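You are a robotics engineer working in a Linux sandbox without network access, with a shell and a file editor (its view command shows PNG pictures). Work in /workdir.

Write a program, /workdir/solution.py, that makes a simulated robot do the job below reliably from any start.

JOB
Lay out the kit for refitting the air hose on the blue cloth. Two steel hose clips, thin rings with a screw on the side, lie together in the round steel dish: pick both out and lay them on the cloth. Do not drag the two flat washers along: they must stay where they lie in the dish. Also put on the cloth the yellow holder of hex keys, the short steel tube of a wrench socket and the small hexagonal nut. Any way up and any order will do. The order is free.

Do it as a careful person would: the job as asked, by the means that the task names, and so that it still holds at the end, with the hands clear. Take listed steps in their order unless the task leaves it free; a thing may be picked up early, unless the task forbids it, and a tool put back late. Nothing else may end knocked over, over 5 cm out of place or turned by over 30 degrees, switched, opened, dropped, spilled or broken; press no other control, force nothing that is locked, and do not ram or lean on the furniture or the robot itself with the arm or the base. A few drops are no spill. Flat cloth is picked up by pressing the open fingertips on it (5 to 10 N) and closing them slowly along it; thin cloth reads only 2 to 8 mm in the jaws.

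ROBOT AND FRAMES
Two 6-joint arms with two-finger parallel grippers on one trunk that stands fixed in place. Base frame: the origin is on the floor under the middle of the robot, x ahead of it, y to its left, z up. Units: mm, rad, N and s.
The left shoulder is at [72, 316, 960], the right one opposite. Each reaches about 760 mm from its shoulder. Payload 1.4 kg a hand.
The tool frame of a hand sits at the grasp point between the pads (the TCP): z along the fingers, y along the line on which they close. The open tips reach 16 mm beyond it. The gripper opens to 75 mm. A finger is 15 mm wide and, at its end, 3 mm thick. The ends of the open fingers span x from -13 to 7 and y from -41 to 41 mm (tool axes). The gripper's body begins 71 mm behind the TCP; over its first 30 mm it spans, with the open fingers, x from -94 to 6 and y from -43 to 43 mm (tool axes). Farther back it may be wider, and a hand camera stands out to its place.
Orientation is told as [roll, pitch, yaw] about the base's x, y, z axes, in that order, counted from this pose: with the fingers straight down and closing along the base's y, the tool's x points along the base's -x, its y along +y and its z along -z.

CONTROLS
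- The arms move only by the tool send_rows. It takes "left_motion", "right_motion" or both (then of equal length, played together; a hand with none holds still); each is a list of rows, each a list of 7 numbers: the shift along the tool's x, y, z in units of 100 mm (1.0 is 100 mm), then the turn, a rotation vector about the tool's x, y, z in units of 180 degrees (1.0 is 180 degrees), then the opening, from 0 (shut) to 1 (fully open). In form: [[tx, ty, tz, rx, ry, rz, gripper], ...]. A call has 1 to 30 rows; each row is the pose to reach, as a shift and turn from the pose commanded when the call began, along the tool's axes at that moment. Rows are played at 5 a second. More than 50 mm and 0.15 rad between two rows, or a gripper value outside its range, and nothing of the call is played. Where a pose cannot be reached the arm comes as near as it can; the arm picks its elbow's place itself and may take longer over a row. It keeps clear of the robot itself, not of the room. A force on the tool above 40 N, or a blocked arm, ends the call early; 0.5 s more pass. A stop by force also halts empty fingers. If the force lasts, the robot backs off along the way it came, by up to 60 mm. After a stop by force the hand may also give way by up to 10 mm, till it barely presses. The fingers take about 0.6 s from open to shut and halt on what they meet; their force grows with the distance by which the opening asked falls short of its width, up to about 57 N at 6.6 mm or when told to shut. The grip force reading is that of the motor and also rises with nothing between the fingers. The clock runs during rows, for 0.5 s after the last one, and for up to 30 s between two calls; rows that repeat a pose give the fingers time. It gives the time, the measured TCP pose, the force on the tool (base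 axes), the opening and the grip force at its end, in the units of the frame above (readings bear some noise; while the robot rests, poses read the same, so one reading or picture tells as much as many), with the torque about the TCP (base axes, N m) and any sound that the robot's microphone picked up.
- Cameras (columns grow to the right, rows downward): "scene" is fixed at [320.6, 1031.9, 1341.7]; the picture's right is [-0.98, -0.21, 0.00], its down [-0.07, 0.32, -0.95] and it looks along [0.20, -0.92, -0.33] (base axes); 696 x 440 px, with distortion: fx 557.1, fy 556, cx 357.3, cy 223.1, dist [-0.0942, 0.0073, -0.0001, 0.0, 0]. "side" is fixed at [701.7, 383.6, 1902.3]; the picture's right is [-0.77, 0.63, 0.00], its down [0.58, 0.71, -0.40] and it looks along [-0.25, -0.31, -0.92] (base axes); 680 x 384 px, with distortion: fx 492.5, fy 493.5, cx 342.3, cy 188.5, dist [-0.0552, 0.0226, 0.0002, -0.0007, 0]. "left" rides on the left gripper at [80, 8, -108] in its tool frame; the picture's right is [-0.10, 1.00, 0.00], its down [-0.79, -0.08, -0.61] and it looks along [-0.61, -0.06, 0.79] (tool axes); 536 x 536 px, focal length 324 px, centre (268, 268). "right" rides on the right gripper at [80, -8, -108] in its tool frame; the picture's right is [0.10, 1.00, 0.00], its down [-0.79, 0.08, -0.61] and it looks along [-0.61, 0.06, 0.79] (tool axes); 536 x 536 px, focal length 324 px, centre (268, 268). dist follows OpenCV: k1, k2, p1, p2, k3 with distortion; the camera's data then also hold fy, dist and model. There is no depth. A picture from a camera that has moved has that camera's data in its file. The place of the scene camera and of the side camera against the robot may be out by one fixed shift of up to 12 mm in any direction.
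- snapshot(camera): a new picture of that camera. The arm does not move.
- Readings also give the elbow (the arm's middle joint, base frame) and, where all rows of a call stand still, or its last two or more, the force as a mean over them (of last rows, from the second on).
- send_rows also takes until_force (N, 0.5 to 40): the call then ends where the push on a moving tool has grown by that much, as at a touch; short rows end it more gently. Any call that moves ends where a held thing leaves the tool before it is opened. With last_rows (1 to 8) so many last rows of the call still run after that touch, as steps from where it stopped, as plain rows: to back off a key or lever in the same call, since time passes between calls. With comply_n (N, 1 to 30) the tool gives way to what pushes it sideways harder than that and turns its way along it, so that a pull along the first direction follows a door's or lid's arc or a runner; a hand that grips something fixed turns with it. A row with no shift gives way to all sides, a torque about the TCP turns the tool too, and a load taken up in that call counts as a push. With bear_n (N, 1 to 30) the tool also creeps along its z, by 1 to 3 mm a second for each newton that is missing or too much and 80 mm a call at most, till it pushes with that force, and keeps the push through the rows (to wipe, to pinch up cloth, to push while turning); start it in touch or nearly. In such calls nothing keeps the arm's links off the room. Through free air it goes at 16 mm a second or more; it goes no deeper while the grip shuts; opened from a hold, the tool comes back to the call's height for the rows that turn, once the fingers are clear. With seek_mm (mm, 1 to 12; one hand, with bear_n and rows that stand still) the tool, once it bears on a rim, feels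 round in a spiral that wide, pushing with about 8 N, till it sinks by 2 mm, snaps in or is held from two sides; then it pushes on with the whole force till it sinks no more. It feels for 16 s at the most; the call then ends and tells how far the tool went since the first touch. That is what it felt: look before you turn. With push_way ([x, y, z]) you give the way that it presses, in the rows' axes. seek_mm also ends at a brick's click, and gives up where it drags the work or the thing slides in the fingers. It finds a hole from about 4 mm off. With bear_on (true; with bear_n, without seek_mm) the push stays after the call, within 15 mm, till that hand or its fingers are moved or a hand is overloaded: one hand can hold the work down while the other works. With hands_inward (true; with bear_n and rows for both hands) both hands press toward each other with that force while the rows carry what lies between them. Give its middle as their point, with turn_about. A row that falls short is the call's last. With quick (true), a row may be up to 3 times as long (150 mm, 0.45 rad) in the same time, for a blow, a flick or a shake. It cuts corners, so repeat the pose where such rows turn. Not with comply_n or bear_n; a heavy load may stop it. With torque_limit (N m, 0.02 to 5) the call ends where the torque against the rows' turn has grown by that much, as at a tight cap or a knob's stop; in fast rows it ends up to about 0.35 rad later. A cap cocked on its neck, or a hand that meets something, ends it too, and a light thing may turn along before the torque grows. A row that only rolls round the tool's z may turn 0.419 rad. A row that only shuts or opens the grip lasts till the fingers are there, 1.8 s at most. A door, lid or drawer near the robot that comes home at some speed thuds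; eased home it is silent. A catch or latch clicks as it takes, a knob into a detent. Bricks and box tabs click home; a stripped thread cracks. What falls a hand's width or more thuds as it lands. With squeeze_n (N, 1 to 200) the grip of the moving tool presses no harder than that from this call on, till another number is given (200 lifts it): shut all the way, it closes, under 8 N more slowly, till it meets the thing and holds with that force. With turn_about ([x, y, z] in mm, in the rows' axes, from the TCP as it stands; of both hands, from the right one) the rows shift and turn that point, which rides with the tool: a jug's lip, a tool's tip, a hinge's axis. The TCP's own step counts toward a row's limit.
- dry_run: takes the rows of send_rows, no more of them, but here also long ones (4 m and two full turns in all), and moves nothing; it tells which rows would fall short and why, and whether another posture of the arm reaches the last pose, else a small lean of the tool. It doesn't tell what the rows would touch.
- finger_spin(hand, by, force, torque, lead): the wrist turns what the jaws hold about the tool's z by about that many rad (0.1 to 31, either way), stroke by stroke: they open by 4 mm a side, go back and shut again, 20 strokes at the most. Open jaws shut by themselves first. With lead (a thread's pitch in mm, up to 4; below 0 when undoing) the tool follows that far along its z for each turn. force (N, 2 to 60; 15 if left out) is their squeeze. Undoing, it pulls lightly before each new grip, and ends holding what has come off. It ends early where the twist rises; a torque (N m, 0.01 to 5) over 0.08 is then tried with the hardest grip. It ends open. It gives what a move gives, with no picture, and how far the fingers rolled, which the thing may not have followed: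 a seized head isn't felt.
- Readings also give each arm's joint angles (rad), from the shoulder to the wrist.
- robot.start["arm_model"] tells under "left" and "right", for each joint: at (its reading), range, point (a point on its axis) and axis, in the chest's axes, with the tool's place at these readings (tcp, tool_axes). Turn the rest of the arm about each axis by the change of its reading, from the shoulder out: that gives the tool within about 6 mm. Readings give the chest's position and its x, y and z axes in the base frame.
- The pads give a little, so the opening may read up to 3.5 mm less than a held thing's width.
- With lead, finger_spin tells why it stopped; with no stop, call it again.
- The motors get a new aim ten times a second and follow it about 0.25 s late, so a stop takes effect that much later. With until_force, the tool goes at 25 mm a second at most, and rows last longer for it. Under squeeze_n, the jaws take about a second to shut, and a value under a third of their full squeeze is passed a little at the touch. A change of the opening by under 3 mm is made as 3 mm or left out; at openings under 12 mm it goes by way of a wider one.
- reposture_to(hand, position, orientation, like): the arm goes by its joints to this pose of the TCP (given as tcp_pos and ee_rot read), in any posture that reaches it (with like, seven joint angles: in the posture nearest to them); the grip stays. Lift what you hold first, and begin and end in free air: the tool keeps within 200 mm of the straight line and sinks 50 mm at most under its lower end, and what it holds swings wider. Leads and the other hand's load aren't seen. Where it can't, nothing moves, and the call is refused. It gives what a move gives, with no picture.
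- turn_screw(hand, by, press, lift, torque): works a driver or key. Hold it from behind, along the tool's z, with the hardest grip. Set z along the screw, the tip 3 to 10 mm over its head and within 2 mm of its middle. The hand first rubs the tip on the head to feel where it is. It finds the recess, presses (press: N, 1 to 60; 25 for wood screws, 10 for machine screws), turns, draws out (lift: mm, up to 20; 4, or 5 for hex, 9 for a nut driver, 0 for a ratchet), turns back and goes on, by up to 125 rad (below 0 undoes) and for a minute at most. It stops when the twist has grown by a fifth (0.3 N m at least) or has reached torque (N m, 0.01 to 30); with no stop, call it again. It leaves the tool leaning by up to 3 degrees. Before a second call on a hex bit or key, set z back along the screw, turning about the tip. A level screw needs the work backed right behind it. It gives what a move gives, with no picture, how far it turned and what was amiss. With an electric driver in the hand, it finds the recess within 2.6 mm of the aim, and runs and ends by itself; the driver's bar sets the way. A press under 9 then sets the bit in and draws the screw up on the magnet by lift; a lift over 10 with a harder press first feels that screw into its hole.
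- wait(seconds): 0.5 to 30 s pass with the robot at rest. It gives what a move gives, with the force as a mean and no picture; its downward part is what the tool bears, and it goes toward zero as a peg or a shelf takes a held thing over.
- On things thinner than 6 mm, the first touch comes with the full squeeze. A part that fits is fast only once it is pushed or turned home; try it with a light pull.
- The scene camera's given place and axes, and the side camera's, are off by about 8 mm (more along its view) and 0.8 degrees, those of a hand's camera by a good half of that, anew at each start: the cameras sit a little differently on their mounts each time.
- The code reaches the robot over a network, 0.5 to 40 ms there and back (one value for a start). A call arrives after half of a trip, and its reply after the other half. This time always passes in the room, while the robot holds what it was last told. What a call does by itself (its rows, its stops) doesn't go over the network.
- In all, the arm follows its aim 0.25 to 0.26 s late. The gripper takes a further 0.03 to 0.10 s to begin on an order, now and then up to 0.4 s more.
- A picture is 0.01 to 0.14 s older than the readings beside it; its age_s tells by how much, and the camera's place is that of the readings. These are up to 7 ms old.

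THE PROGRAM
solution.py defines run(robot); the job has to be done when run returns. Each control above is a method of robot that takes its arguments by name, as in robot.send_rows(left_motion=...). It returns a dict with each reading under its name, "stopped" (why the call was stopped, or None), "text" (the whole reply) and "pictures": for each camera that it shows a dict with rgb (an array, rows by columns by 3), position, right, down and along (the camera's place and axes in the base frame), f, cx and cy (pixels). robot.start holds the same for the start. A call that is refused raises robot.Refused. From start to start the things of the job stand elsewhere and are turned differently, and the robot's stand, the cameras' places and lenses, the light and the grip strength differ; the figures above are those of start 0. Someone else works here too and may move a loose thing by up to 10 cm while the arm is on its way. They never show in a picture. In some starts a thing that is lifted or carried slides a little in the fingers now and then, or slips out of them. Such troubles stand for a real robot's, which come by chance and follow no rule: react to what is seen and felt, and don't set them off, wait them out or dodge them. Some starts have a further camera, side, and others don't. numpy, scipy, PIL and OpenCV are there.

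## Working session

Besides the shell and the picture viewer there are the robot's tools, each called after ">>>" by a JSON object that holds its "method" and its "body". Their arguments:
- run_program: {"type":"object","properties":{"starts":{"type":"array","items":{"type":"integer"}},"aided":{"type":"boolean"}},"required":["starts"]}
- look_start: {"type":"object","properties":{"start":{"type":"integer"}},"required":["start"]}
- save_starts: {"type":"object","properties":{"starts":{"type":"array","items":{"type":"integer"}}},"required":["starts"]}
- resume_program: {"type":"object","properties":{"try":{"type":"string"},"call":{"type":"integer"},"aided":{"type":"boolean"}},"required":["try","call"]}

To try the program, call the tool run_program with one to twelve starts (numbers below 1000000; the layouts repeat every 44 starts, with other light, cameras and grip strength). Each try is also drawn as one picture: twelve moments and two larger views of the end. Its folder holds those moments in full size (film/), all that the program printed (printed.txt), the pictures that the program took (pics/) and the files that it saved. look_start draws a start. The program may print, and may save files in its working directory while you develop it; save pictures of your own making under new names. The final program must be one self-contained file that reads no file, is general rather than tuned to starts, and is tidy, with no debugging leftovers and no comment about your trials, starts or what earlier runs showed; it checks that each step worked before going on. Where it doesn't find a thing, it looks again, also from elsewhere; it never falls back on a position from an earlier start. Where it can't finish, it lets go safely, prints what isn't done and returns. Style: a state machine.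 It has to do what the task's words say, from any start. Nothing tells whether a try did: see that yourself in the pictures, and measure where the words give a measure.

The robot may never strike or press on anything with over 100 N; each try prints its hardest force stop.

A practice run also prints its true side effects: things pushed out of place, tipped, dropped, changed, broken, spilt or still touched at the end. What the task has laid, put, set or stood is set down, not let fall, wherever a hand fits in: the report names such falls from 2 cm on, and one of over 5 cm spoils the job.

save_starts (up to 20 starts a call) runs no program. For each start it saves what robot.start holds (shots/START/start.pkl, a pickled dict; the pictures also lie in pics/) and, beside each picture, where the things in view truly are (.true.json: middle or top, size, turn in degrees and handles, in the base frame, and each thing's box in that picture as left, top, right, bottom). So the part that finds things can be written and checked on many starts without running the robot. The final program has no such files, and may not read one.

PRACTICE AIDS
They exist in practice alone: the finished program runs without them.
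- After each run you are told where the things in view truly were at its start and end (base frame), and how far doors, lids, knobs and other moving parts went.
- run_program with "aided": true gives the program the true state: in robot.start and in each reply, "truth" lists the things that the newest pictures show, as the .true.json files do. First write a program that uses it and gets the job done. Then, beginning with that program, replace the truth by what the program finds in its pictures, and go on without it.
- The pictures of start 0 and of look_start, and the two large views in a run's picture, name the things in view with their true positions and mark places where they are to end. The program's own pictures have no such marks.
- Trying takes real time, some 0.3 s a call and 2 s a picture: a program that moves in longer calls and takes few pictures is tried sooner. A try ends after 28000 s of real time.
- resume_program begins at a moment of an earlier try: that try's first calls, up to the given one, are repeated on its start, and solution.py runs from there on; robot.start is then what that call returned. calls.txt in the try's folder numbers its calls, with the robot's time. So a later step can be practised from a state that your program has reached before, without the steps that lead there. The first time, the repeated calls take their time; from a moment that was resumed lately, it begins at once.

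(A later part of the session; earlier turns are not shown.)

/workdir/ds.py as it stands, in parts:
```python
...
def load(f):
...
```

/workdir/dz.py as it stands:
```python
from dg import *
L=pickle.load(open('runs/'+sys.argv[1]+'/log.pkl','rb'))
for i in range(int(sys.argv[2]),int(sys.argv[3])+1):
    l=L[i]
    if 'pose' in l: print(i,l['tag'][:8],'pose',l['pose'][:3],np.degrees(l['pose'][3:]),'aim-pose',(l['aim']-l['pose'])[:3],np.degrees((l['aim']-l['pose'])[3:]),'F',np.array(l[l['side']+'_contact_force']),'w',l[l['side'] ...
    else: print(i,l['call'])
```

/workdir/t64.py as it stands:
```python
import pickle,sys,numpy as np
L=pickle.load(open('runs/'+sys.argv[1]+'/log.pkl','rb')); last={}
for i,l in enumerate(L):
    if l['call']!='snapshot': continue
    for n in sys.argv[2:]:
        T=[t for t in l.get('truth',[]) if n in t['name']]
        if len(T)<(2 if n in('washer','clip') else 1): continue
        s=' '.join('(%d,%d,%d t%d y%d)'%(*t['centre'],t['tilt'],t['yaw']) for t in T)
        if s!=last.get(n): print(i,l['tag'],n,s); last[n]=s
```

```bash
cd /workdir; python3 tr.py '027_start8[13]' '027_start6[18]' | cut -c1-420; cat runs/027_*/printed.txt; python3 t64.py 027_start81 clip hex socket nut | cut -c1-120
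```

```text
027_start81 FIND_CLOTH[4] c(608,-148) FIND_DISH[38] 
  Holder/r[53] p4.0 d f1 w35.6 STOP: the held thing left the too[77] PUT_BACK[77] c(608,-148) 
  Holder/r[84] p3.9 tra-Ho.00[90] RETREAT[90] rec-Ho.31[95] 
  Holder/r[99] p5.0 d f2 w35.6 f1 c(579,-138) 
  Holder/r[142] p0.6 d f4 w35.6 f1 c(582,-137) 
  Clip/l[188] p9.3 d f-1 w2.5 f2 c(582,-136) 
  Clip/r[231] p13.8 d f11 RETREAT[246] LEAN.60t0[255] 
  Clip/l[255] LEAN.61t0[261] p15.0RELAY d f-1 w2.9 f5 c(582,-136) 
  Clip/r[300] p7.2 d f-2 w2.5 f0 c(584,-139) 
  Socket/r[349] p5.7 d f2 w16.0 f4 c(583,-137) 
  Nut/r[392] p6.8 d f-2 w15.1 f1 c(584,-137) 
  fin[444] t=559.1
027_start83 FIND_CLOTH[4] c(654,48) FIND_DISH[38] 
  Holder/r[53] p11.8 d f3 w35.6 f2 c(657,49) 
  Clip/l[95] p8.1 d f-1 w3.4 f0 c(658,49) 
  Clip/l[141] p13.1 d f-2 w3.4 STOP: the held thing left the too[167] PUT_BACK[167] c(657,49) LEAN.56t0[178] 
  Clip/l[178] LEAN.60t0[184] p15.1 d f-0 w3.1 STOP: the held thing left the too[207] PUT_BACK[207] c(658,50) LEAN.60t0[218] 
  Clip/l[218] LEAN.60t0[224] p15.0 d f-1 w2.6 STOP: the held thing left the too[247] PUT_BACK[247] c(659,48) LEAN.53t0[258] 
  Clip/l[258] LEAN.48t0[264] p16.4 d f-2 w3.1 f3 c(659,51) 
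  Socket/l[314] p10.2 d f-0 w17.4 f0 c(659,46) 
  Nut/l[363] p10.7RELAY d f-0 w15.1 f-1 c(659,49) 
  Nut/l[413] p16.5 d f-3 w15.1 f0 c(660,48) 
  fin[466] t=572.7
027_start61 FIND_CLOTH[4] c(601,-150) FIND_DISH[38] 
  Holder/r[55] p5.0 d f4 w36.2 f2 c(602,-150) 
  Clip/r[93] p13.1 d f-2 w0.8 f1 c(602,-152) 
  Clip/r[134] p10.5 d f-1 w2.4 STOP: the held thing left the too[159] PUT_BACK[159] c(602,-151) LEAN.57t0[171] 
  Clip/r[172] LEAN.44t0[178] p9.0 d f-2 w2.4 f3 c(602,-152) 
  Socket/r[219] p3.0 d f0 w18.4 f0 c(603,-153) 
  Nut/r[266] p5.1 d f-2 w15.1 f1 c(603,-152) 
  fin[313] t=393.7
027_start68 FIND_CLOTH[4] c(594,-207) FIND_DISH[38] 
  Holder/r[53] p2.6 d f1 w35.7 f-2 c(594,-207) 
  Clip/r[92] p6.3 d f-1 w0.6 f-5 c(594,-210) 
  Clip/r[137] p5.7 d f-2 w2.9 f-0 c(594,-210) 
  Socket/r[180] p4.6 d f-3 w17.4 f-0 c(595,-210) 
  Nut/l[231] p11.2RELAY d f-1 w15.1 f-6 c(594,-207) 
  Nut/r[282] p6.3 d f-3 w15.1 f-1 c(594,-209) 
  fin[327] t=404.1
6 find_cloth clip (550,30,900 t0 y-90) (550,72,900 t0 y-90)
6 find_cloth hex (454,-377,894 t0 y-111)
6 find_cloth socket (449,-9,894 t0 y86)
6 find_cloth nut (361,89,884 t0 y-152)
82 check_cloth hex (452,-373,894 t0 y-115)
90 hover hex (389,-357,894 t0 y-114)
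140 check_cloth hex (523,-149,895 t0 y27)
185 check_cloth hex (544,-168,895 t0 y15)
229 check_cloth clip (528,-80,887 t0 y-117) (550,72,900 t0 y-90)
296 check_cloth clip (528,-80,887 t0 y-117) (421,49,886 t0 y-74)
347 check_cloth clip (530,-81,887 t0 y-117) (591,-85,887 t0 y-155)
390 check_cloth socket (497,-123,895 t2 y144)
442 check_cloth nut (613,-209,885 t0 y-140)
```

```bash
cd /workdir; cat > t68.py <<'EOF'
import pickle,sys,numpy as np
L=pickle.load(open('runs/'+sys.argv[1]+'/log.pkl','rb')); last=None
for i,l in enumerate(L):
    if l['call']!='snapshot': continue
    for t in l.get('truth',[]):
        if 'cloth' in t['name']:
            s=str(t.get('centre'))
            if s!=last: print(i,l['tag'],s); last=s
EOF
python3 t68.py 027_start81 | head -8; sed -n '/^\[99\] == prepare/,/^\[142\] == prepare/p' runs/027_start81/trace.txt | cut -c1-170 | grep -v "== "; python3 dz.py 027_start81 122 137 | cut -c1-150; python3 t64.py 027_start83 clip | cut -c1-100;  sed -n '/^\[141\] == prepare/,/^\[314\] == prepare/p' runs/027_start83/trace.txt | grep "plan\|width\|STOP\|== lift\|== carry" | cut -c1-150
```

```text
6 find_cloth [600.0, -150.0, 881.0]
140 check_cloth [572.0, -140.0, 881.0]
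185 check_cloth [574.0, -140.0, 881.0]
347 check_cloth [575.0, -140.0, 881.0]
[101]    recognise True Holder s0.81 [ 401.8 -359.5  880. ] y67
[101]    plan 5.0  out [0. 0. 0.] grip [0. 0. 0.] [253.5  32.    0. ] spot [ 593.7 -199.6  882.    10.6   32.     0. ]
[103]    track True Holder s0.88 [ 394.9 -361.2  877.5] y66 miss [ 29.2  -2.2 -91.7]
[105]    track True Holder s0.91 [ 397.  -362.8  879. ] y246 miss [  2.6  -3.  -39.1]
[118]    feel True at [-0.5  0.1  1.8]
[118]    after touch miss [-2.5 -0.1  0. ]
[120]    width 35.6 pose [ 395.6 -361.1  882.9  -95.7   30.5    0.4] stopped None
[121]    width 35.6 pose [ 394.2 -365.9  897.   -85.1   29.2   -0.7] stopped None
[123]    width 35.6 pose [ 558.2 -173.1  923.    20.6   31.5    1.2] stopped None
[133]    feel True at [-15.9  16.5   0.8]
[134]    eased [ 550.3 -160.6  886.3   30.6   32.5    1.4]
[134]    width 35.6 pose [ 550.3 -160.6  886.3   30.6   32.5    1.4] stopped None
[140]    cloth [ 579.3 -137.9   -0.1] [-92, -133, -43, -136]
[142]    recognise True Holder s0.54 [ 531.4 -145.1  882. ] y208
122 send_rows
123 carry pose [ 558.2 -173.1  923. ] [20.6 31.5  1.2] aim-pose [ 35.5 -26.5   3. ] [-10.    0.5  -1.2] F [-0.8 -0.4 -1.9] w 35.6 
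124 set_down pose [ 559.  -173.6  917. ] [20.6 31.   1.2] aim-pose [ 36.6 -28.1   3. ] [-10.    1.   -1.2] F [-5.4 -1.  -2. ] w 35.6 
125 set_down pose [ 562.3 -174.2  912.5] [20.8 31.2  1.2] aim-pose [ 35.3 -29.4   1.5] [-10.2   0.8  -1.2] F [-4.4 -1.4 -2.1] w 35.6 
126 set_down pose [ 565.9 -174.6  909.2] [20.9 31.7  1.1] aim-pose [ 33.8 -31.   -1.2] [-10.2   0.3  -1.1] F [-1.4  0.3  0. ] w 35.6 
127 set_down pose [ 568.2 -176.6  903. ] [20.9 31.6  1.1] aim-pose [ 33.4 -31.1  -1.1] [-10.2   0.4  -1.1] F [-0.5  0.7  0.8] w 35.6 
128 set_down pose [ 570.2 -177.6  897.2] [20.9 31.6  1.1] aim-pose [ 33.4 -32.   -1.2] [-10.2   0.4  -1.1] F [-0.3  0.8  0.7] w 35.6 
129 set_down pose [ 572.6 -178.8  892.7] [20.9 31.6  1.1] aim-pose [ 33.  -32.8  -1.1] [-10.2   0.4  -1.1] F [ 0.6  0.7 -0.2] w 35.6 
130 set_down pose [ 573.7 -181.4  887.9] [20.8 31.4  1.2] aim-pose [ 33.9 -32.2   0.8] [-10.2   0.6  -1.2] F [-1.5  0.7 -0.7] w 35.6 
131 set_down pose [ 574.4 -182.5  884.8] [20.8 31.1  1.2] aim-pose [ 35.2 -33.2   1.4] [-10.2   0.9  -1.2] F [-5.8 -0.8 -2.4] w 35.6 
132 set_down pose [ 576.8 -183.5  884.7] [20.8 31.4  1.2] aim-pose [ 34.8 -34.2  -0.9] [-10.2   0.6  -1.2] F [-8.2 -0.6 -1.4] w 35.6 
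133 set_down pose [ 577.8 -183.2  884.9] [20.9 31.5  1.2] aim-pose [ 33.8 -34.5   0.9] [-10.2   0.5  -1.2] F [-11.1  -1.9  -3. ] w 35.6 
134 set_down pose [ 550.3 -160.6  886.3] [30.6 32.5  1.4] aim-pose [ 27.5 -22.6  -0.5] [-9.7 -1.  -0.2] F [8.7 2.2 1.2] w 35.6 
135 let_go pose [ 549.7 -160.1  886. ] [30.9 32.4  1.5] aim-pose [ 28.1 -23.1  -0.2] [-10.1  -0.9  -0.3] F [ 0.6  0.6 -1.1] w 61.6 
136 let_go pose [ 513.1 -142.7  916.8] [40.8 32.5  2. ] aim-pose [ 36.6 -17.4   5.2] [-9.8 -0.1 -0.5] F [ 0.6 -0.8 -1.9] w 61.6 
137 let_go pose [ 490.8 -163.5  966.3] [41.1 32.8  2.3] aim-pose [ 32.1 -14.2   6.4] [-10.2  -0.4  -0.8] F [ 0.   0.6 -2.3] w 61.6 
6 find_cloth clip (600,230,900 t0 y-90) (600,272,900 t0 y-90)
139 check_cloth clip (596,100,887 t0 y-111) (600,272,900 t0 y-90)
172 check_cloth clip (596,100,887 t0 y-111) (602,269,900 t0 y-92)
212 check_cloth clip (596,100,887 t0 y-111) (608,265,900 t0 y-103)
252 check_cloth clip (596,100,887 t0 y-111) (623,233,901 t3 y-123)
312 check_cloth clip (596,100,887 t0 y-111) (592,43,887 t0 y-127)
361 check_cloth clip (597,100,887 t0 y-113) (593,43,887 t0 y-127)
464 check_cloth clip (599,99,887 t0 y-113) (594,42,887 t0 y-128)
[143]    plan 13.1  out [-1.2  2.2  0. ] grip [ -1.2 -16.9   0. ] [ 0. 41.  0.] spot [599.6  32.5 882.  -26.4  41.    0. ]
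[165]    width 3.4 pose [608.7 257.  897.    0.1  42.8  -0.1] stopped None
[165] == lift Clip left t=210.6
[166]    width 3.4 pose [604.4 259.6 912.8   0.4  41.5   0.1] stopped None
[166] == carry Clip left t=212.6
[167]    STOP stopped in row 4 (left hand): the held thing left the tool; the commanded pose is now the measured one
[167]    width 0.0 pose [606.7 227.5 939.4  -3.3  42.3  -0. ] stopped stopped in row 4 (left hand): the held thing left the tool; the commanded pose i
[184]    plan 15.1  out [-2.2  1.2  0. ] grip [  1.2 -17.6   0. ] [10. 38.  0.] spot [579.   30.2 882.  -42.5  38.    0. ]
[205]    width 3.1 pose [612.9 254.8 896.3   9.9  39.4  -0.2] stopped None
[205] == lift Clip left t=265.9
[206]    width 3.1 pose [607.5 256.1 912.2  10.   38.3   0.2] stopped None
[206] == carry Clip left t=267.8
[207]    STOP stopped in row 4 (left hand): the held thing left the tool; the commanded pose is now the measured one
[207]    width 0.0 pose [608.4 235.8 934.6   5.4  38.6   0.2] stopped stopped in row 4 (left hand): the held thing left the tool; the commanded pose i
[224]    plan 15.0  out [-2.3  0.9  0. ] grip [  1. -18.   0.] [10. 38.  0.] spot [580.5  20.5 882.  -43.2  38.    0. ]
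[245]    width 2.6 pose [618.6 249.4 896.5  10.3  39.2  -0.2] stopped None
[245] == lift Clip left t=320.5
[246]    width 2.6 pose [612.6 251.2 913.3  10.3  38.2   0.1] stopped None
[246] == carry Clip left t=322.4
[247]    STOP stopped in row 6 (left hand): the held thing left the tool; the commanded pose is now the measured one
[247]    width 0.0 pose [610.6 205.7 944.8   0.   38.3  -0.1] stopped stopped in row 6 (left hand): the held thing left the tool; the commanded pose i
[264]    plan 16.4  out [-2.2 -1.3  0. ] grip [-11.7 -17.8   0. ] [330.  41.   0.] spot [591.4  20.5 882.  -27.7  41.    0. ]
[287]    width 3.1 pose [619.7 212.  896.8 -30.4  42.5   0.3] stopped None
[287] == lift Clip left t=376.9
[288]    width 3.1 pose [613.5 210.  911.9 -30.6  41.6  -0.3] stopped None
[288] == carry Clip left t=378.8
[289]    width 3.1 pose [588.8  20.8 945.4 -28.   41.5  -0. ] stopped None
[307]    width 3.1 pose [590.   20.8 889.9 -28.1  40.6  -0.1] stopped None
```

```bash
cd /workdir; cat > t69.py <<'EOF'
import pickle,numpy as np
np.set_printoptions(precision=2,suppress=True,linewidth=200)
L=pickle.load(open('runs/027_start81/log.pkl','rb'))
for i in (100,102,104,106,118,121,122,123):
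    l=L[i]; print(i,l['tag'],np.array(l['right_joint angles']),(l['aim']-l['pose']).round(2) if 'aim' in l else '',l['text'][:260].replace('\n',' | ') if i in(102,104,121) else '')
m=L[0]['arm_model']['right']; print(m['range'],m['at'])
L=pickle.load(open('runs/027_start83/log.pkl','rb'))
for i in (164,165,166,167,204,205,206,207,244,245,246,247,286,287,288,289): l=L[i]; print(i,l['tag'],l['left_grip_width'],l['left_gripper_force'],l['t'],end=' | ')
EOF
python3 t69.py
```

```text
100 prepare [-0.16  0.07  0.    1.77  1.01  1.57  0.01] [ 2.49 -2.09  0.78  0.    0.   -0.01] 
102 approach [0.05 0.35 0.   1.4  1.53 2.09 1.75] [ 4.77  2.34  2.41 -0.19  0.03  0.  ] t: 151.0 | left_tcp_pos: [267.4, 469.7, 1057.7] | left_ee_rot: [0.014, -0.289, 0.684] | left_contact_force: [-0.9, -0.6, -0.6] | left_wrist_torque: [0.01, -0.01, 0.02] | left_grip_width: 75.1 | left_gripper_force: 0.0 | left_joint angles: [-0.677, -0.072, 0.0, 1.573, 1.351,
104 hover [-0.03  0.33  0.    1.64  1.28  2.09  1.67] [-2.38  1.6   6.18 -0.18  0.03  0.  ] t: 153.1 | left_tcp_pos: [267.4, 469.7, 1057.7] | left_ee_rot: [0.014, -0.289, 0.684] | left_contact_force: [0.7, 0.4, -0.3] | left_wrist_torque: [0.04, -0.05, -0.04] | left_grip_width: 75.1 | left_gripper_force: 0.1 | left_joint angles: [-0.677, -0.072, 0.0, 1.573, 1.351, 
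106 descend [-0.03  0.32  0.    1.66  1.26  2.09  1.66] [-3.35  1.14  5.26 -0.18  0.03  0.  ] 
118 descend [-0.03  0.32  0.    1.79  1.11  2.1   1.66] [-3.55  2.19 -1.43 -0.18  0.03 -0.02] 
121 lift [-0.06  0.26  0.    1.81  1.06  2.07  1.41] [ 1.4   4.74 13.83 -0.18  0.02  0.02] t: 169.7 | left_tcp_pos: [267.4, 469.7, 1057.7] | left_ee_rot: [0.014, -0.289, 0.684] | left_contact_force: [-0.1, -0.1, -0.8] | left_wrist_torque: [0.0, -0.02, -0.02] | left_grip_width: 75.1 | left_gripper_force: 0.0 | left_joint angles: [-0.677, -0.072, 0.0, 1.573, 1.351,
122 carry [0.21 0.55 0.   1.36 0.75 1.57 0.04]  
123 carry [ 0.23  0.64  0.    1.21  0.8   1.48 -0.1 ] [ 35.48 -26.52   3.    -0.17   0.01  -0.02] 
[[-2.58309, 3.01942], [-1.53589, 2.05949], [0.0, 0.0], [0.03491, 3.05433], [-1.53589, 1.53589], [0.03491, 3.10669], [-2.05949, 2.05949]] [0.19129, 0.13544, 0.0, 2.0724, 0.94352, 1.5769, 0.19129]
164 grip 4.4 6.7 209.1 | 165 grip 3.4 58.7 210.6 | 166 lift 3.4 59.4 212.6 | 167 carry 0.0 45.2 214.4 | 204 grip 3.9 6.7 264.3 | 205 grip 3.1 59.2 265.9 | 206 lift 3.1 58.9 267.8 | 207 carry 0.0 45.7 269.4 | 244 grip 3.6 9.1 319.0 | 245 grip 2.6 58.7 320.5 | 246 lift 2.6 59.2 322.4 | 247 carry 0.0 44.9 324.7 | 286 grip 3.9 7.7 375.4 | 287 grip 3.1 58.7 376.9 | 288 lift 3.1 58.7 378.8 | 289 carry 3.1 59.3 383.8 | 
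```

```bash
cd /workdir && wc -l src/*.py && cat src/a_core.py src/b_arm.py
```

```text
  102 src/a_core.py
  169 src/b_arm.py
  145 src/c_view.py
   87 src/d_cloth.py
   91 src/e_shapes.py
  289 src/f_things.py
  158 src/g_plan.py
  470 src/h_job.py
   17 src/x_drop.py
   11 src/x_drop2.py
   71 src/x_log.py
 1610 total
from collections import namedtuple
from copy import copy
from functools import cached_property, lru_cache
from itertools import product

import cv2
import numpy as np
from scipy.optimize import least_squares
from scipy.spatial.transform import Rotation

BENCH_Z = 880.0
FULL_OPENING = 75.0
GENTLE_SQUEEZE, FULL_SQUEEZE = 4.0, 200.0
TIP = np.array([6.0, 0.0, 16.0])
CAMERA, CAMERA_TILT = np.array([80.0, 0.0, -108.0]) - TIP, 0.657
FINGERS_DOWN = np.diag([-1.0, 1.0, -1.0])
FINGER = np.array([[[x, y, z] for x in (0, -depth) for y in (0, thick)]
                   for z, depth, thick in ((0, 13, 3), (-22, 26, 7), (-55, 50, 22), (-72, 60, 26))], float)
UP = np.array([0.0, 0.0, 1.0])
rad = np.radians


def turn(rotation_vector):
    return Rotation.from_rotvec(rotation_vector).as_matrix()


def turn_between(a, b):
    """The rotation vector, in a's own axes, that takes the axes a to b."""
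    return Rotation.from_matrix(a.T @ b).as_rotvec()


def hand_axes(yaw, lean, roll=0.0):
    """Tool axes of a hand that faces yaw, leans forward by lean and is rolled about its heading."""
    angles = np.stack(np.broadcast_arrays(yaw, roll, -np.asarray(lean)), -1)
    return Rotation.from_euler("ZXY", angles).as_matrix() @ FINGERS_DOWN


def heading(angle):
    angle = np.asarray(angle, float)
    return np.stack([np.cos(angle), np.sin(angle), np.zeros_like(angle)], -1)


def dot(a, b):
    return np.sum(a * b, axis=-1)


def norm(a):
    return np.linalg.norm(a, axis=-1)


class Kinematics:
    """Closed-form joint angles of one arm; a pose is a fingertip place and the tool's axes."""

    def __init__(self, start, side):
        model = start["arm_model"][side]
        real = [i for i, axis in enumerate(model["axis"]) if any(axis)]
        chest = np.array(start["chest axes"]).T
        points = np.array(model["point"])[real] @ chest.T + start["chest position"]
        axes = np.array(model["axis"])[real] @ chest.T
        tool = Rotation.from_matrix(chest @ np.array(model["tool_axes"]).T).as_matrix()
        tip = chest @ model["tcp"] + start["chest position"] + tool @ TIP
        wrist = points[5] + axes[5] * dot(points[4] - points[5], axes[5])
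        self.base = np.array([points[0][0], points[0][1], points[1][2]])
        self.wrist_in_tool = tool.T @ (wrist - tip)
        self.shoulder_out = norm(points[1] - self.base)
        self.links = norm(np.diff([points[1], points[2], points[3], wrist], axis=0))
        angles, own_axes, _ = self.solve(tip, tool)
        ends = np.array(model["range"])[real] - np.array(model["at"])[real, None]
        self.limits = np.sort(angles[:, None] + ends * np.sign(dot(own_axes, axes))[:, None], axis=1)
        self.limits[2, 0] = 0.0

    def solve(self, tip, tool):
        """Joint angles (the elbow's is 0 when stretched), joint axes and points on those axes."""
        upper, fore, last = self.links
        wrist = tip + tool @ self.wrist_in_tool
        away = wrist - self.base
        swing = np.arctan2(away[..., 1], away[..., 0])
        out, across = heading(swing), heading(swing + np.pi / 2)
        x, y, z = np.moveaxis(tool, -1, 0)
        pitch = np.arctan2(dot(z, out), z[..., 2]) % (2 * np.pi)
        link = out * np.sin(pitch)[..., None] + UP * np.cos(pitch)[..., None]
        shoulder = self.base + out * self.shoulder_out
        span = wrist - last * link - shoulder
        bend = np.arccos(np.clip((dot(span, span) - upper**2 - fore**2) / (2 * upper * fore), -1, 1))
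        rise = np.arctan2(dot(span, out), span[..., 2]) - np.arctan2(fore * np.sin(bend), upper + fore * np.cos(bend))
        elbow = shoulder + upper * (out * np.sin(rise)[..., None] + UP * np.cos(rise)[..., None])
        fifth = np.cross(across, link)
        angles = [swing, rise, bend, pitch - rise - bend, -np.arcsin(np.clip(dot(z, across), -1, 1)),
                  np.arctan2(-dot(fifth, y), dot(fifth, x))]
        axes = np.broadcast_arrays(UP, across, across, across, fifth, z)
        points = np.broadcast_arrays(self.base, shoulder, elbow, shoulder + span, wrist, wrist)
        return np.stack(angles, -1), np.stack(axes, -2), np.stack(points, -2)

    def jacobian(self, tip, tool):
        """Shift (rows 0-2) and turn (rows 3-5) of the fingertips for each error: three shifts, six joint angles."""
        _, axes, points = self.solve(tip, tool)
        joints = np.swapaxes(np.concatenate([np.cross(axes, tip[..., None, :] - points), axes], -1), -1, -2)
        return np.concatenate([np.broadcast_to(np.eye(6, 3), (*joints.shape[:-1], 3)), joints], -1)

    def bearing(self, place):
        away = np.asarray(place) - self.base
        return np.arctan2(away[..., 1], away[..., 0])


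def angles_of(tool, near_yaw):
    """Yaw (the one nearest to near_yaw), lean and roll of the tool's axes."""
    yaw, roll, back = Rotation.from_matrix(tool @ FINGERS_DOWN).as_euler("ZXY")
    return np.array([near_yaw + (yaw - near_yaw + np.pi) % (2 * np.pi) - np.pi, -back, roll])


class Arm(Kinematics):
    """One arm. Its poses are [x, y, z, yaw, lean, roll] of the fingertips, corrected by what its camera saw."""

    def __init__(self, robot, side):
        super().__init__(robot.start, side)
        self.robot, self.side = robot, side
        self.reading = robot.start
        self.errors = np.zeros(9)
        self.opening = FULL_OPENING
        self.command, self.adrift = self.read_pose(), False
        self.camera_shift = np.zeros(3)
        self.white = np.ones(3)
        self.outward = 1 if side == "left" else -1

    def read_pose(self):
        tool = Rotation.from_euler("xyz", self.reading[self.side + "_ee_rot"]).as_matrix() @ FINGERS_DOWN
        return self.reading[self.side + "_tcp_pos"] + tool @ TIP, tool

    def as_read(self, pose):
        """The fingertip place and tool axes that the readings show when the hand truly has that pose."""
        tip, tool = guess = pose[..., :3], hand_axes(*pose[..., 3:].T)
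        for _ in range(2):
            error = self.jacobian(*guess) @ self.errors
            guess = tip - error[..., :3], turn(-error[..., 3:]) @ tool
        return guess

    def as_pose(self, tip, tool):
        error = self.jacobian(tip, tool) @ self.errors
        return np.r_[tip + error[:3], angles_of(turn(error[3:]) @ tool, self.bearing(tip))]

    def bend_at(self, pose):
        """How far the elbow is bent in a pose; 0 if the pose is out of reach."""
        angles = self.solve(*self.as_read(pose))[0]
        return angles[..., 2] * ((angles > self.limits[:, 0] + 0.08) & (angles < self.limits[:, 1] - 0.08)).all(-1)

    def within_reach(self, pose, least_bend=rad(14)):
        """The pose, or else the nearest one that the arm reaches by drawing in and leaning the hand further."""
        poses = pose + np.outer(np.arange(0, 150, 2), np.r_[-heading(self.bearing(pose[:3])), 0, rad(0.2), 0])
        return poses[np.argmax(self.bend_at(poses) > least_bend)]

    @property
    def pose(self):
        return self.as_pose(*self.read_pose())

    @property
    def aim(self):
        return self.as_pose(*self.command)

    @property
    def width(self):
        return self.reading[self.side + "_grip_width"]

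    @property
    def squeeze(self):
        return self.reading[self.side + "_gripper_force"]

    def play(self, poses, **options):
        """Sends poses (as read) as rows; False if the call was stopped or refused."""
        for first in range(0, len(poses), 30):
            tip0, tool0 = self.command
            rows = [[*(tool0.T @ (tip - tool @ TIP - tip0) + TIP) / 100, *turn_between(tool0, tool) / np.pi,
                     self.opening / FULL_OPENING] for tip, tool in poses[first:first + 30]]
            try:
                self.reading = self.robot.send_rows(**{self.side + "_motion": np.array(rows).tolist()}, **options)
            except self.robot.Refused:
                return False
            self.command = poses[first:first + 30][-1]
            if self.reading["stopped"]:
                self.command = self.read_pose()
                return False
            self.adrift |= "out of reach" in self.reading["text"] or norm(self.read_pose()[0] - self.command[0]) > 40
        return True

    def anchor(self):
        """After a pose that it fell short of, the robot's own command is unknown: this sets it anew, in free air."""
        tip, tool = command = self.as_read(self.within_reach(self.pose))
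        try:
            self.reading = self.robot.reposture_to(
                hand=self.side, position=(tip - tool @ TIP).tolist(), like=self.reading[self.side + "_joint angles"],
                orientation=Rotation.from_matrix(tool @ FINGERS_DOWN).as_euler("xyz").tolist())
        except self.robot.Refused:
            self.command = self.read_pose()
        else:
            self.command, self.adrift = self.read_pose() if self.reading["stopped"] else command, False

    def move(self, *waypoints, step=30.0, rest=1):
        """Goes through the waypoints in straight lines, by at most step mm a row, and rests for some rows."""
        poses, here = [], self.aim
        for there in map(self.within_reach, waypoints):
            rows = max(1, np.ceil(norm(there[:3] - here[:3]) / step), np.ceil(np.abs(there[3:] - here[3:]).sum() / 0.13))
            poses += [self.as_read(here + (there - here) * k / rows) for k in range(1, int(rows) + 1)]
            here = there
        return self.play(poses + poses[-1:] * rest)

    def shift(self, by, **options):
        return self.move(self.aim + np.r_[by, 0, 0, 0], **options)

    def feel_down(self, place, patience, deepest=20.0):
        """Sinks over a place in short steps until the fingertips stop following; False if they meet nothing.

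        Near the place's height, falling behind by patience mm counts as a touch; higher up it takes more.
        """
        behind, following = 0.0, False
        while self.pose[2] > place[2] - deepest:
            before = self.pose[:3]
            height = before[2] - place[2]
            step = np.r_[np.clip(0.6 * (place - before)[:2], -2, 2) * (behind < 3), -np.clip(height / 3, 2.5, 6)]
            if not self.shift(step, rest=0):
                return False
            short = self.pose[:3] - before - step
            behind = behind + norm(short) if short[2] > -0.6 * step[2] else 0.0
            following |= behind == 0
            if behind > (20 if not following else patience if height < 6 else 9):
                return self.shift(UP * min(behind, 8) * 0.8, rest=0)
        return False

    def lag(self):
        """The shift by which sag and friction keep the fingertips off their aim."""
        return np.r_[(self.aim - self.pose)[:3], 0, 0, 0]

    def relaxed(self):
        """The aim at which the arm strains in no direction; rising from it, the fingertips do not slide back."""
        return np.r_[self.pose[:2], max(self.pose[2], self.aim[2]), self.pose[3:]]

    def ease_off(self):
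        """Lifts until the fingertips are just free, so that they do not drag the cloth as they open."""
        touching = self.pose[2]
        self.move(self.relaxed(), rest=0)
        for _ in range(12):
            if self.pose[2] > touching + 1.0 or not self.shift(UP * 2.0, rest=0):
                break

    def rise(self, height, aside=np.zeros(3)):
        start = self.relaxed()
        return self.move(start, *(start + np.r_[aside + UP * z, 0, 0, 0] for z in (norm(aside), height)), step=8)

    def shut(self):
        """Closes the fingers slowly, so that nothing is flicked away, and then takes a firm hold."""
        self.opening = 0.0
        for squeeze in (GENTLE_SQUEEZE, FULL_SQUEEZE):
            self.play([self.command] * 5, squeeze_n=squeeze)

    def set_opening(self, opening):
        self.opening = float(np.clip(opening, 0, FULL_OPENING))
        return self.play([self.command] * 4)

    def park(self):
        yaw = self.outward * rad(40)
        self.opening = FULL_OPENING
        return self.move(np.r_[self.base + heading(yaw) * 270 + UP * 80, yaw, rad(15), 0])

    def view_pose(self, target, distance, lean, swing):
        """A pose from which the camera sees the target, clear of the fingers, from about that distance."""
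        yaw = self.bearing(target) + swing
        for extra in np.arange(0, 400, 20):
            for lean_now in np.arange(lean, rad(45), rad(2)):
                tool = hand_axes(yaw, lean_now)
                tip = target - heading(yaw) * extra - tool @ (CAMERA + distance * np.array([-0.28, 0, 0.96]))
                if self.bend_at(pose := np.r_[tip, yaw, lean_now, 0]) > rad(38):
                    return pose
        return self.aim
```

```bash
cd /workdir && cat src/g_plan.py src/x_log.py build.py
```

```text
LEANS = rad(np.arange(14, 51, 3))
HOVER, TOUCH_GAP, DRAG_LENGTH = 45.0, 2.5, 70.0
CARRY_HEIGHTS = np.arange(28.0, 90.0, 4.0)
BETWEEN_ARMS, RELAY_COST = np.array([450.0, 0.0, 0.0]), 9.0
Grip = namedtuple("Grip", "offset yaw lean roll")
Plan = namedtuple("Plan", "cost arm grip spot drag")


def hand_points(opening):
    """Points on the fingers and on the camera, in tool axes from the fingertips."""
    levels = np.array([0, 7, 14, 22, 33, 44, 55, 72])
    depths, thicknesses = (np.interp(levels, -FINGER[:, 3, 2], size) for size in (FINGER[:, 3, 0], FINGER[:, 3, 1]))
    fingers = [[x * depth, side * (opening / 2 + y * thickness), -level]
               for level, depth, thickness in zip(levels, depths, thicknesses)
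               for x in (0, 0.5, 1) for y in (0, 1) for side in (-1, 1)]
    box = np.array([[x, y, z] for x in (-18, 18) for y in (-26, -9, 9, 26) for z in (0, -24)])
    return np.vstack([fingers, CAMERA + box @ turn([0, -CAMERA_TILT, 0]).T])


def hand_at(poses, opening):
    return poses[:, None, :3] + hand_points(opening) @ np.swapaxes(hand_axes(*poses[:, 3:].T), 1, 2)


def riding(points, pose, poses):
    """Where points that the hand holds at one pose come to be at others, if only its place and yaw change."""
    return poses[:, None, :3] + (points - pose[:3]) @ np.swapaxes(turn(np.outer(poses[:, 3] - pose[3], UP)), 1, 2)


def gap(points, walls):
    """The least distance between the walls and each set of points."""
    least = np.full(points.shape[:-2], 100.0)
    for a, b, inner, outer, top in walls:
        span, away = (b - a)[:2], points[..., :2] - a[:2]
        distance = norm(away - np.clip(away @ span / (span @ span + 1e-9), 0, 1)[..., None] * span)
        least = np.minimum(least, np.maximum(np.maximum(inner - distance, distance - outer), points[..., 2] - top).min(-1))
    return least


def shortfall(value, wanted, least):
    """A cost that grows from 0 to 4 as a value drops from wanted to least, and is endless below that."""
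    return np.where(value < least, np.inf, 4 * (np.maximum(wanted - value, 0) / (wanted - least))**2)


def off_bearing(arm, place, yaw):
    return (yaw - arm.bearing(place) + np.pi) % (2 * np.pi) - np.pi


def lean_cost(lean):
    return ((lean - rad(20)) / rad(10))**2


def pose_costs(arm, poses, opening, walls, least_bend):
    """How hard it is for the arm to come down to each pose; a nearly straight elbow makes it sway."""
    if not len(poses):
        return np.zeros(0)
    costs = shortfall(arm.bend_at(poses), rad(52), least_bend) + 0.5 * off_bearing(arm, poses[:, :3], poses[:, 3])**2
    costs[arm.bend_at(poses + [0, 0, HOVER, 0, 0, 0]) < least_bend - rad(10)] = np.inf
    able = np.isfinite(costs)
    if able.any():
        costs[able] += 2 * shortfall(gap(hand_at(poses[able], opening), walls), 14, 2)
    return costs


def grip_pose(arm, thing, grip):
    """The pose in which the lower fingertip is on the surface and the pads are at the grip's point."""
    tip = thing.foot + grip.offset - heading(grip.yaw) * (9 - 11.5 * grip.lean)
    tip[2] += TOUCH_GAP + abs(np.sin(grip.roll)) * np.cos(grip.lean) * (thing.opening / 2 + 3)
    return np.r_[tip, arm.bearing(tip) + off_bearing(arm, tip, grip.yaw), grip.lean, grip.roll]


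def way_out(thing, walls):
    """A small shift that takes the thing away from its nearest neighbours."""
    ways = heading(ANY_YAW)
    return thing.nudge * ways[gap(thing.outline() + 5 * ways[:, None], walls).argmax()]


def best_grip(arm, thing, lean, walls, failed_yaws):
    """The fingers are set off a little, so that in closing they draw the thing away from its neighbours."""
    aside = way_out(thing, walls)
    options = [(Grip(offset + aside, yaw, lean, roll), cost + (roll / rad(12))**2)
               for offset, yaw, cost in thing.grips() for roll in thing.rolls]
    poses = np.array([grip_pose(arm, thing, grip) for grip, _ in options])
    costs = pose_costs(arm, poses, thing.opening, walls + thing.walls()[1:], rad(30)) + [cost for _, cost in options]
    costs += 1.5 * (np.cos(poses[:, 3:4] - failed_yaws) > 0.95).sum(1)
    return costs.min(), options[costs.argmin()][0]


def best_spot(arms, thing, grip, area, walls):
    """A pose that suits the arms and lays the thing well inside a cloth-sized area, apart from other things."""
    start = grip_pose(arms[0], thing, grip)
    tips = grid(CLOTH_SIDE / 2, 10) @ turn(UP * area[2]).T[:2] + [*area[:2], BENCH_Z + CLOTH_TOP]
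    poses = np.vstack([np.c_[tips, arms[0].bearing(tips) + swing, np.tile([grip.lean, 0], (len(tips), 1))]
                       for swing in rad(np.arange(-60, 61, 15))])
    outlines = riding(thing.gripped(grip.yaw).outline(), np.r_[start[:2], thing.foot[2], start[3:]], poses)
    costs = shortfall(cloth_margin(area, outlines), 26, 8) + norm(poses[:, :2] - start[:2]) / 150
    able = np.isfinite(costs)
    costs[able] += shortfall(gap(outlines[able], walls), 24, 7)
    for arm in arms:
        able = np.isfinite(costs)
        costs[able] += pose_costs(arm, poses[able], thing.opening, walls, rad(37))
    return costs.min(), poses[costs.argmin()]


def best_plan(arms, thing, cloth, walls, partners, failed_yaws):
    """The easiest way to take the thing and lay it down with one lean of the hand, or None.

    It goes to the cloth; where that is a long stretch, it first goes to a place that all the partners reach.
    """
    best = Plan(np.inf, None, None, None, False)
    far_off = cloth_margin(BETWEEN_ARMS, thing.place[None]) < 0
    for relay in (False, True)[:1 + far_off]:
        for arm in arms:
            others = [other for other in partners if relay and other is not arm]
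            for lean in LEANS:
                cost, grip = best_grip(arm, thing, lean, walls, failed_yaws)
                cost += lean_cost(lean) + RELAY_COST * relay
                if cost < best.cost:
                    more, spot = best_spot([arm, *others], thing, grip, BETWEEN_ARMS if relay else cloth, walls)
                    best = min(best, Plan(cost + more, arm, grip, spot, False), key=lambda plan: plan.cost)
    return best if best.arm else None


def best_drag(arms, thing, cloth, walls):
    """The easiest way to set the shut fingers on top of a long thing and draw it nearer, or None."""
    best = Plan(np.inf, None, None, None, True)
    for arm in arms:
        yaw = arm.bearing(thing.place)
        for swerve in rad([0, -25, 25, -50, 50]):
            shift = -heading(yaw + swerve) * DRAG_LENGTH
            swept = np.vstack([thing.outline() + shift * share for share in (0.5, 1)])
            if gap(swept, walls) < 5 or cloth_margin(cloth, swept[:, None]).max() > -5:
                continue
            for lean, along in product(LEANS + rad(9), steps(40, 20)):
                grip = Grip(heading(thing.yaw) * along + UP * 2 * thing.rest.middle, yaw, lean, 0.0)
                poses = grip_pose(arm, thing, grip) + np.outer([0, 1], np.r_[shift, 0, 0, 0])
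                cost = pose_costs(arm, poses, 0, walls, rad(26)).sum() + lean_cost(lean) / 2 + (along / 25)**2 + 9 * swerve**2
                best = min(best, Plan(cost, arm, grip, poses[1], True), key=lambda plan: plan.cost)
    return best if best.arm else None


def carry_path(arm, thing, start, goal, walls):
    """Waypoints that keep the held thing low, and lead round other things rather than over them."""
    best_cost, best = np.inf, None
    share = np.linspace(0, 1, 17)[:, None]
    aside = np.r_[np.cross(UP, goal[:3] - start[:3]) / (norm((goal - start)[:2]) + 1), 0, 0, 0]
    for bulge in steps(150, 30):
        poses = start + (goal - start) * share + aside * bulge * np.sin(np.pi * share)
        points = np.concatenate([hand_at(poses, thing.opening), riding(thing.outline(), start, poses)], axis=1)
        blocked = np.array([gap(points + UP * height, walls) < 16 for height in CARRY_HEIGHTS[:-1]])
        heights = np.pad(CARRY_HEIGHTS[blocked.sum(0)], 1, mode="edge")
        poses[:, 2] += np.max([heights[:-2], heights[1:-1], heights[2:]], axis=0)
        beyond = arm.bend_at(poses) < rad(22)
        cost = poses[:, 2].max() + norm(np.diff(poses[:, :2], axis=0)).sum() / 8 + 100 * beyond.sum()
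        if cost < best_cost:
            best_cost, best = cost, poses
    return best


import pickle, time, traceback
class Logged:
    def __init__(s, robot):
        s.r = robot; s.start = robot.start; s.Refused = robot.Refused; s.log = []; s.tag = 'start'; s.last = {}; s.job = None; s.note('start', {}, robot.start)
    def note(s, name, kw, rep):
        d = {k: v for k, v in rep.items() if k not in ('text', 'pictures')}
        if name != 'snapshot': s.last = dict(d); s.last.pop('truth', None)
        d = {**s.last, **d}
        d['pictures'] = {c: {**p, 'rgb': cv2.imencode('.png', p['rgb'])[1]} for c, p in rep.get('pictures', {}).items()} if name != 'start' else {}
        d['call'] = name; d['kw'] = kw; d['tag'] = s.tag; d['text'] = rep.get('text', '')[:400]
        if s.job and s.job.target is not None: d['target'] = (type(s.job.target).__name__, s.job.target.foot, s.job.target.yaw, s.job.dish and s.job.dish.foot)
        if s.job: d['cal'] = {a.side: (a.errors.copy(), a.camera_shift.copy(), a.white.copy()) for a in s.job.arms}
        s.log.append(d)
    def __getattr__(s, name):
        f = getattr(s.r, name)
        def g(**kw):
            rep = f(**kw); s.note(name, kw, rep); return rep
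        return g
_LOG = []; _R = [None]
np.set_printoptions(precision=1, suppress=True, linewidth=200)
def _say(*a): _LOG.append(f'[{len(_R[0].log)-1}] ' + ' '.join(str(x) for x in a))
def _t(t): return 'None' if t is None else f'{type(t).__name__} s{t.score:.2f} {t.foot} y{np.degrees(t.yaw):.0f}' + ('' if t.upright else ' LYING')
def _p(p): return np.r_[p[:3], np.degrees(p[3:])]
def _wrap(cls, name, after):
    f = getattr(cls, name)
    def g(self, *a, **k):
        r = f(self, *a, **k); after(self, r, *a, **k); return r
    g.__name__ = name; setattr(cls, name, g)
def _state(name):
    f = getattr(Job, name)
    def g(self):
        _R[0].tag = name; _say('==', name, self.item.kind.__name__ if self.item else '', self.arm.side if self.arm else '', f't={_R[0].last.get("t")}')
        r = f(self)
        if name == 'prepare' and r.__name__ == 'approach': _say('   plan', round(self.plan.cost, 1), 'DRAG' if self.plan.drag else 'RELAY' * int(cloth_margin(self.cloth, self.plan.spot[None]) < 0), 'out', way_out(self.item.seen, self.walls(self.item)), 'grip', self.plan.grip.offset, np.degrees(self.plan.grip[1:]), 'spot', _p(self.plan.spot))
        if name == 'find_cloth': _say('   cloth', self.cloth, [(a.errors[:3], np.degrees(a.errors[3:]), a.camera_shift) for a in self.arms])
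        if name in ('grip', 'lift', 'carry', 'set_down', 'drag'): _say('   width', self.arm.width, 'pose', _p(self.arm.pose), 'stopped', self.arm.reading.get("stopped"))
        if name == 'check_cloth': _say('   cloth', self.cloth, [round(cloth_margin(self.cloth, i.seen.outline())) for i in self.items if i.seen])
        return r
    g.__name__ = name; setattr(Job, name, g)
for _n in STATES: _state(_n)
_last = [None]
def _found(cls):
    f = cls.__dict__['find'].__func__
    def g(c, *a, **k): _last[0] = f(c, *a, **k); return _last[0]
    cls.find = classmethod(g)
_found(Thing); _found(Holder)
_wrap(Job, 'track', lambda s, r, *a: _say('   track', r, _t(_last[0]), 'miss', (grip_pose(s.arm, s.target, s.plan.grip) - s.arm.pose)[:3] @ turn(UP * s.plan.grip.yaw)))
_wrap(Job, 'recognise', lambda s, r, *a, **k: _say('   recognise', r, _t(_last[0])))
def _leaning(c, views, feet, support, f=Clip.find_leaning):
    r = f(views, feet, support); _say('   leaning', f's{r.score:.2f}', r.place, 'tilt', round(np.degrees(np.arccos(r.rest.tilt[2, 2]))), 'y', round(np.degrees(r.yaw))); return r
Clip.find_leaning = classmethod(_leaning)
_wrap(Job, 'sightings', lambda s, r, *a, **k: _say('   sightings', '; '.join(_t(t) for t in r[:4])))
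_wrap(Job, 'inspect_dish', lambda s, r, *a, **k: _say('   dish', bool(r), _t(s.dish)))
_wrap(Arm, 'ease_off', lambda s, r: _say('   eased', _p(s.pose)))
_wrap(Arm, 'feel_down', lambda s, r, place, **k: _say('   feel', r, 'at', s.pose[:3] - place[:3]))
_wrap(Job, 'descend', lambda s, r: _say('   after touch miss', (s.grip_pose() - s.arm.pose)[:3] @ turn(UP * s.plan.grip.yaw)))
def _played(s, r, *a, **k):
    _R[0].log[-1].update(pose=s.pose, aim=s.aim, side=s.side)
    if not r: _say('   STOP', s.reading.get('stopped'))
_wrap(Arm, 'play', _played)
_wrap(Job, '__init__', lambda s, r, robot: setattr(robot, 'job', s))
_run = run
def run(robot):
    _R[0] = robot = Logged(robot); del _LOG[:]; t0 = time.process_time()
    try: _run(robot)
    except Exception: _say(traceback.format_exc()); print(traceback.format_exc()[-600:])
    finally:
        _say('cpu', time.process_time() - t0)
        pickle.dump(robot.log, open('log.pkl', 'wb')); open('trace.txt', 'w').write('\n'.join(_LOG) + '\n')
import sys,re
s=''.join(open(f'src/{f}.py').read() for f in ['a_core','b_arm','c_view','d_cloth','e_shapes','f_things','g_plan','h_job'])
if 'final' not in sys.argv:
    st=re.findall(r'    def (\w+)\(self\):',s[s.index('    # The states'):])
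    s+='\nSTATES = %r\n'%[x for x in st if x!='holding']+open('src/x_log.py').read()
if 'drop' in sys.argv: s+='DROPS, SEARCHES = %s, %s\n'%tuple(sys.argv[2:4])+open('src/x_drop.py').read()
if 'all' in sys.argv: s+=open('src/x_drop2.py').read()
open('solution.py','w').write(s); compile(s,'solution.py','exec'); print(len(s.splitlines()),'lines')
```

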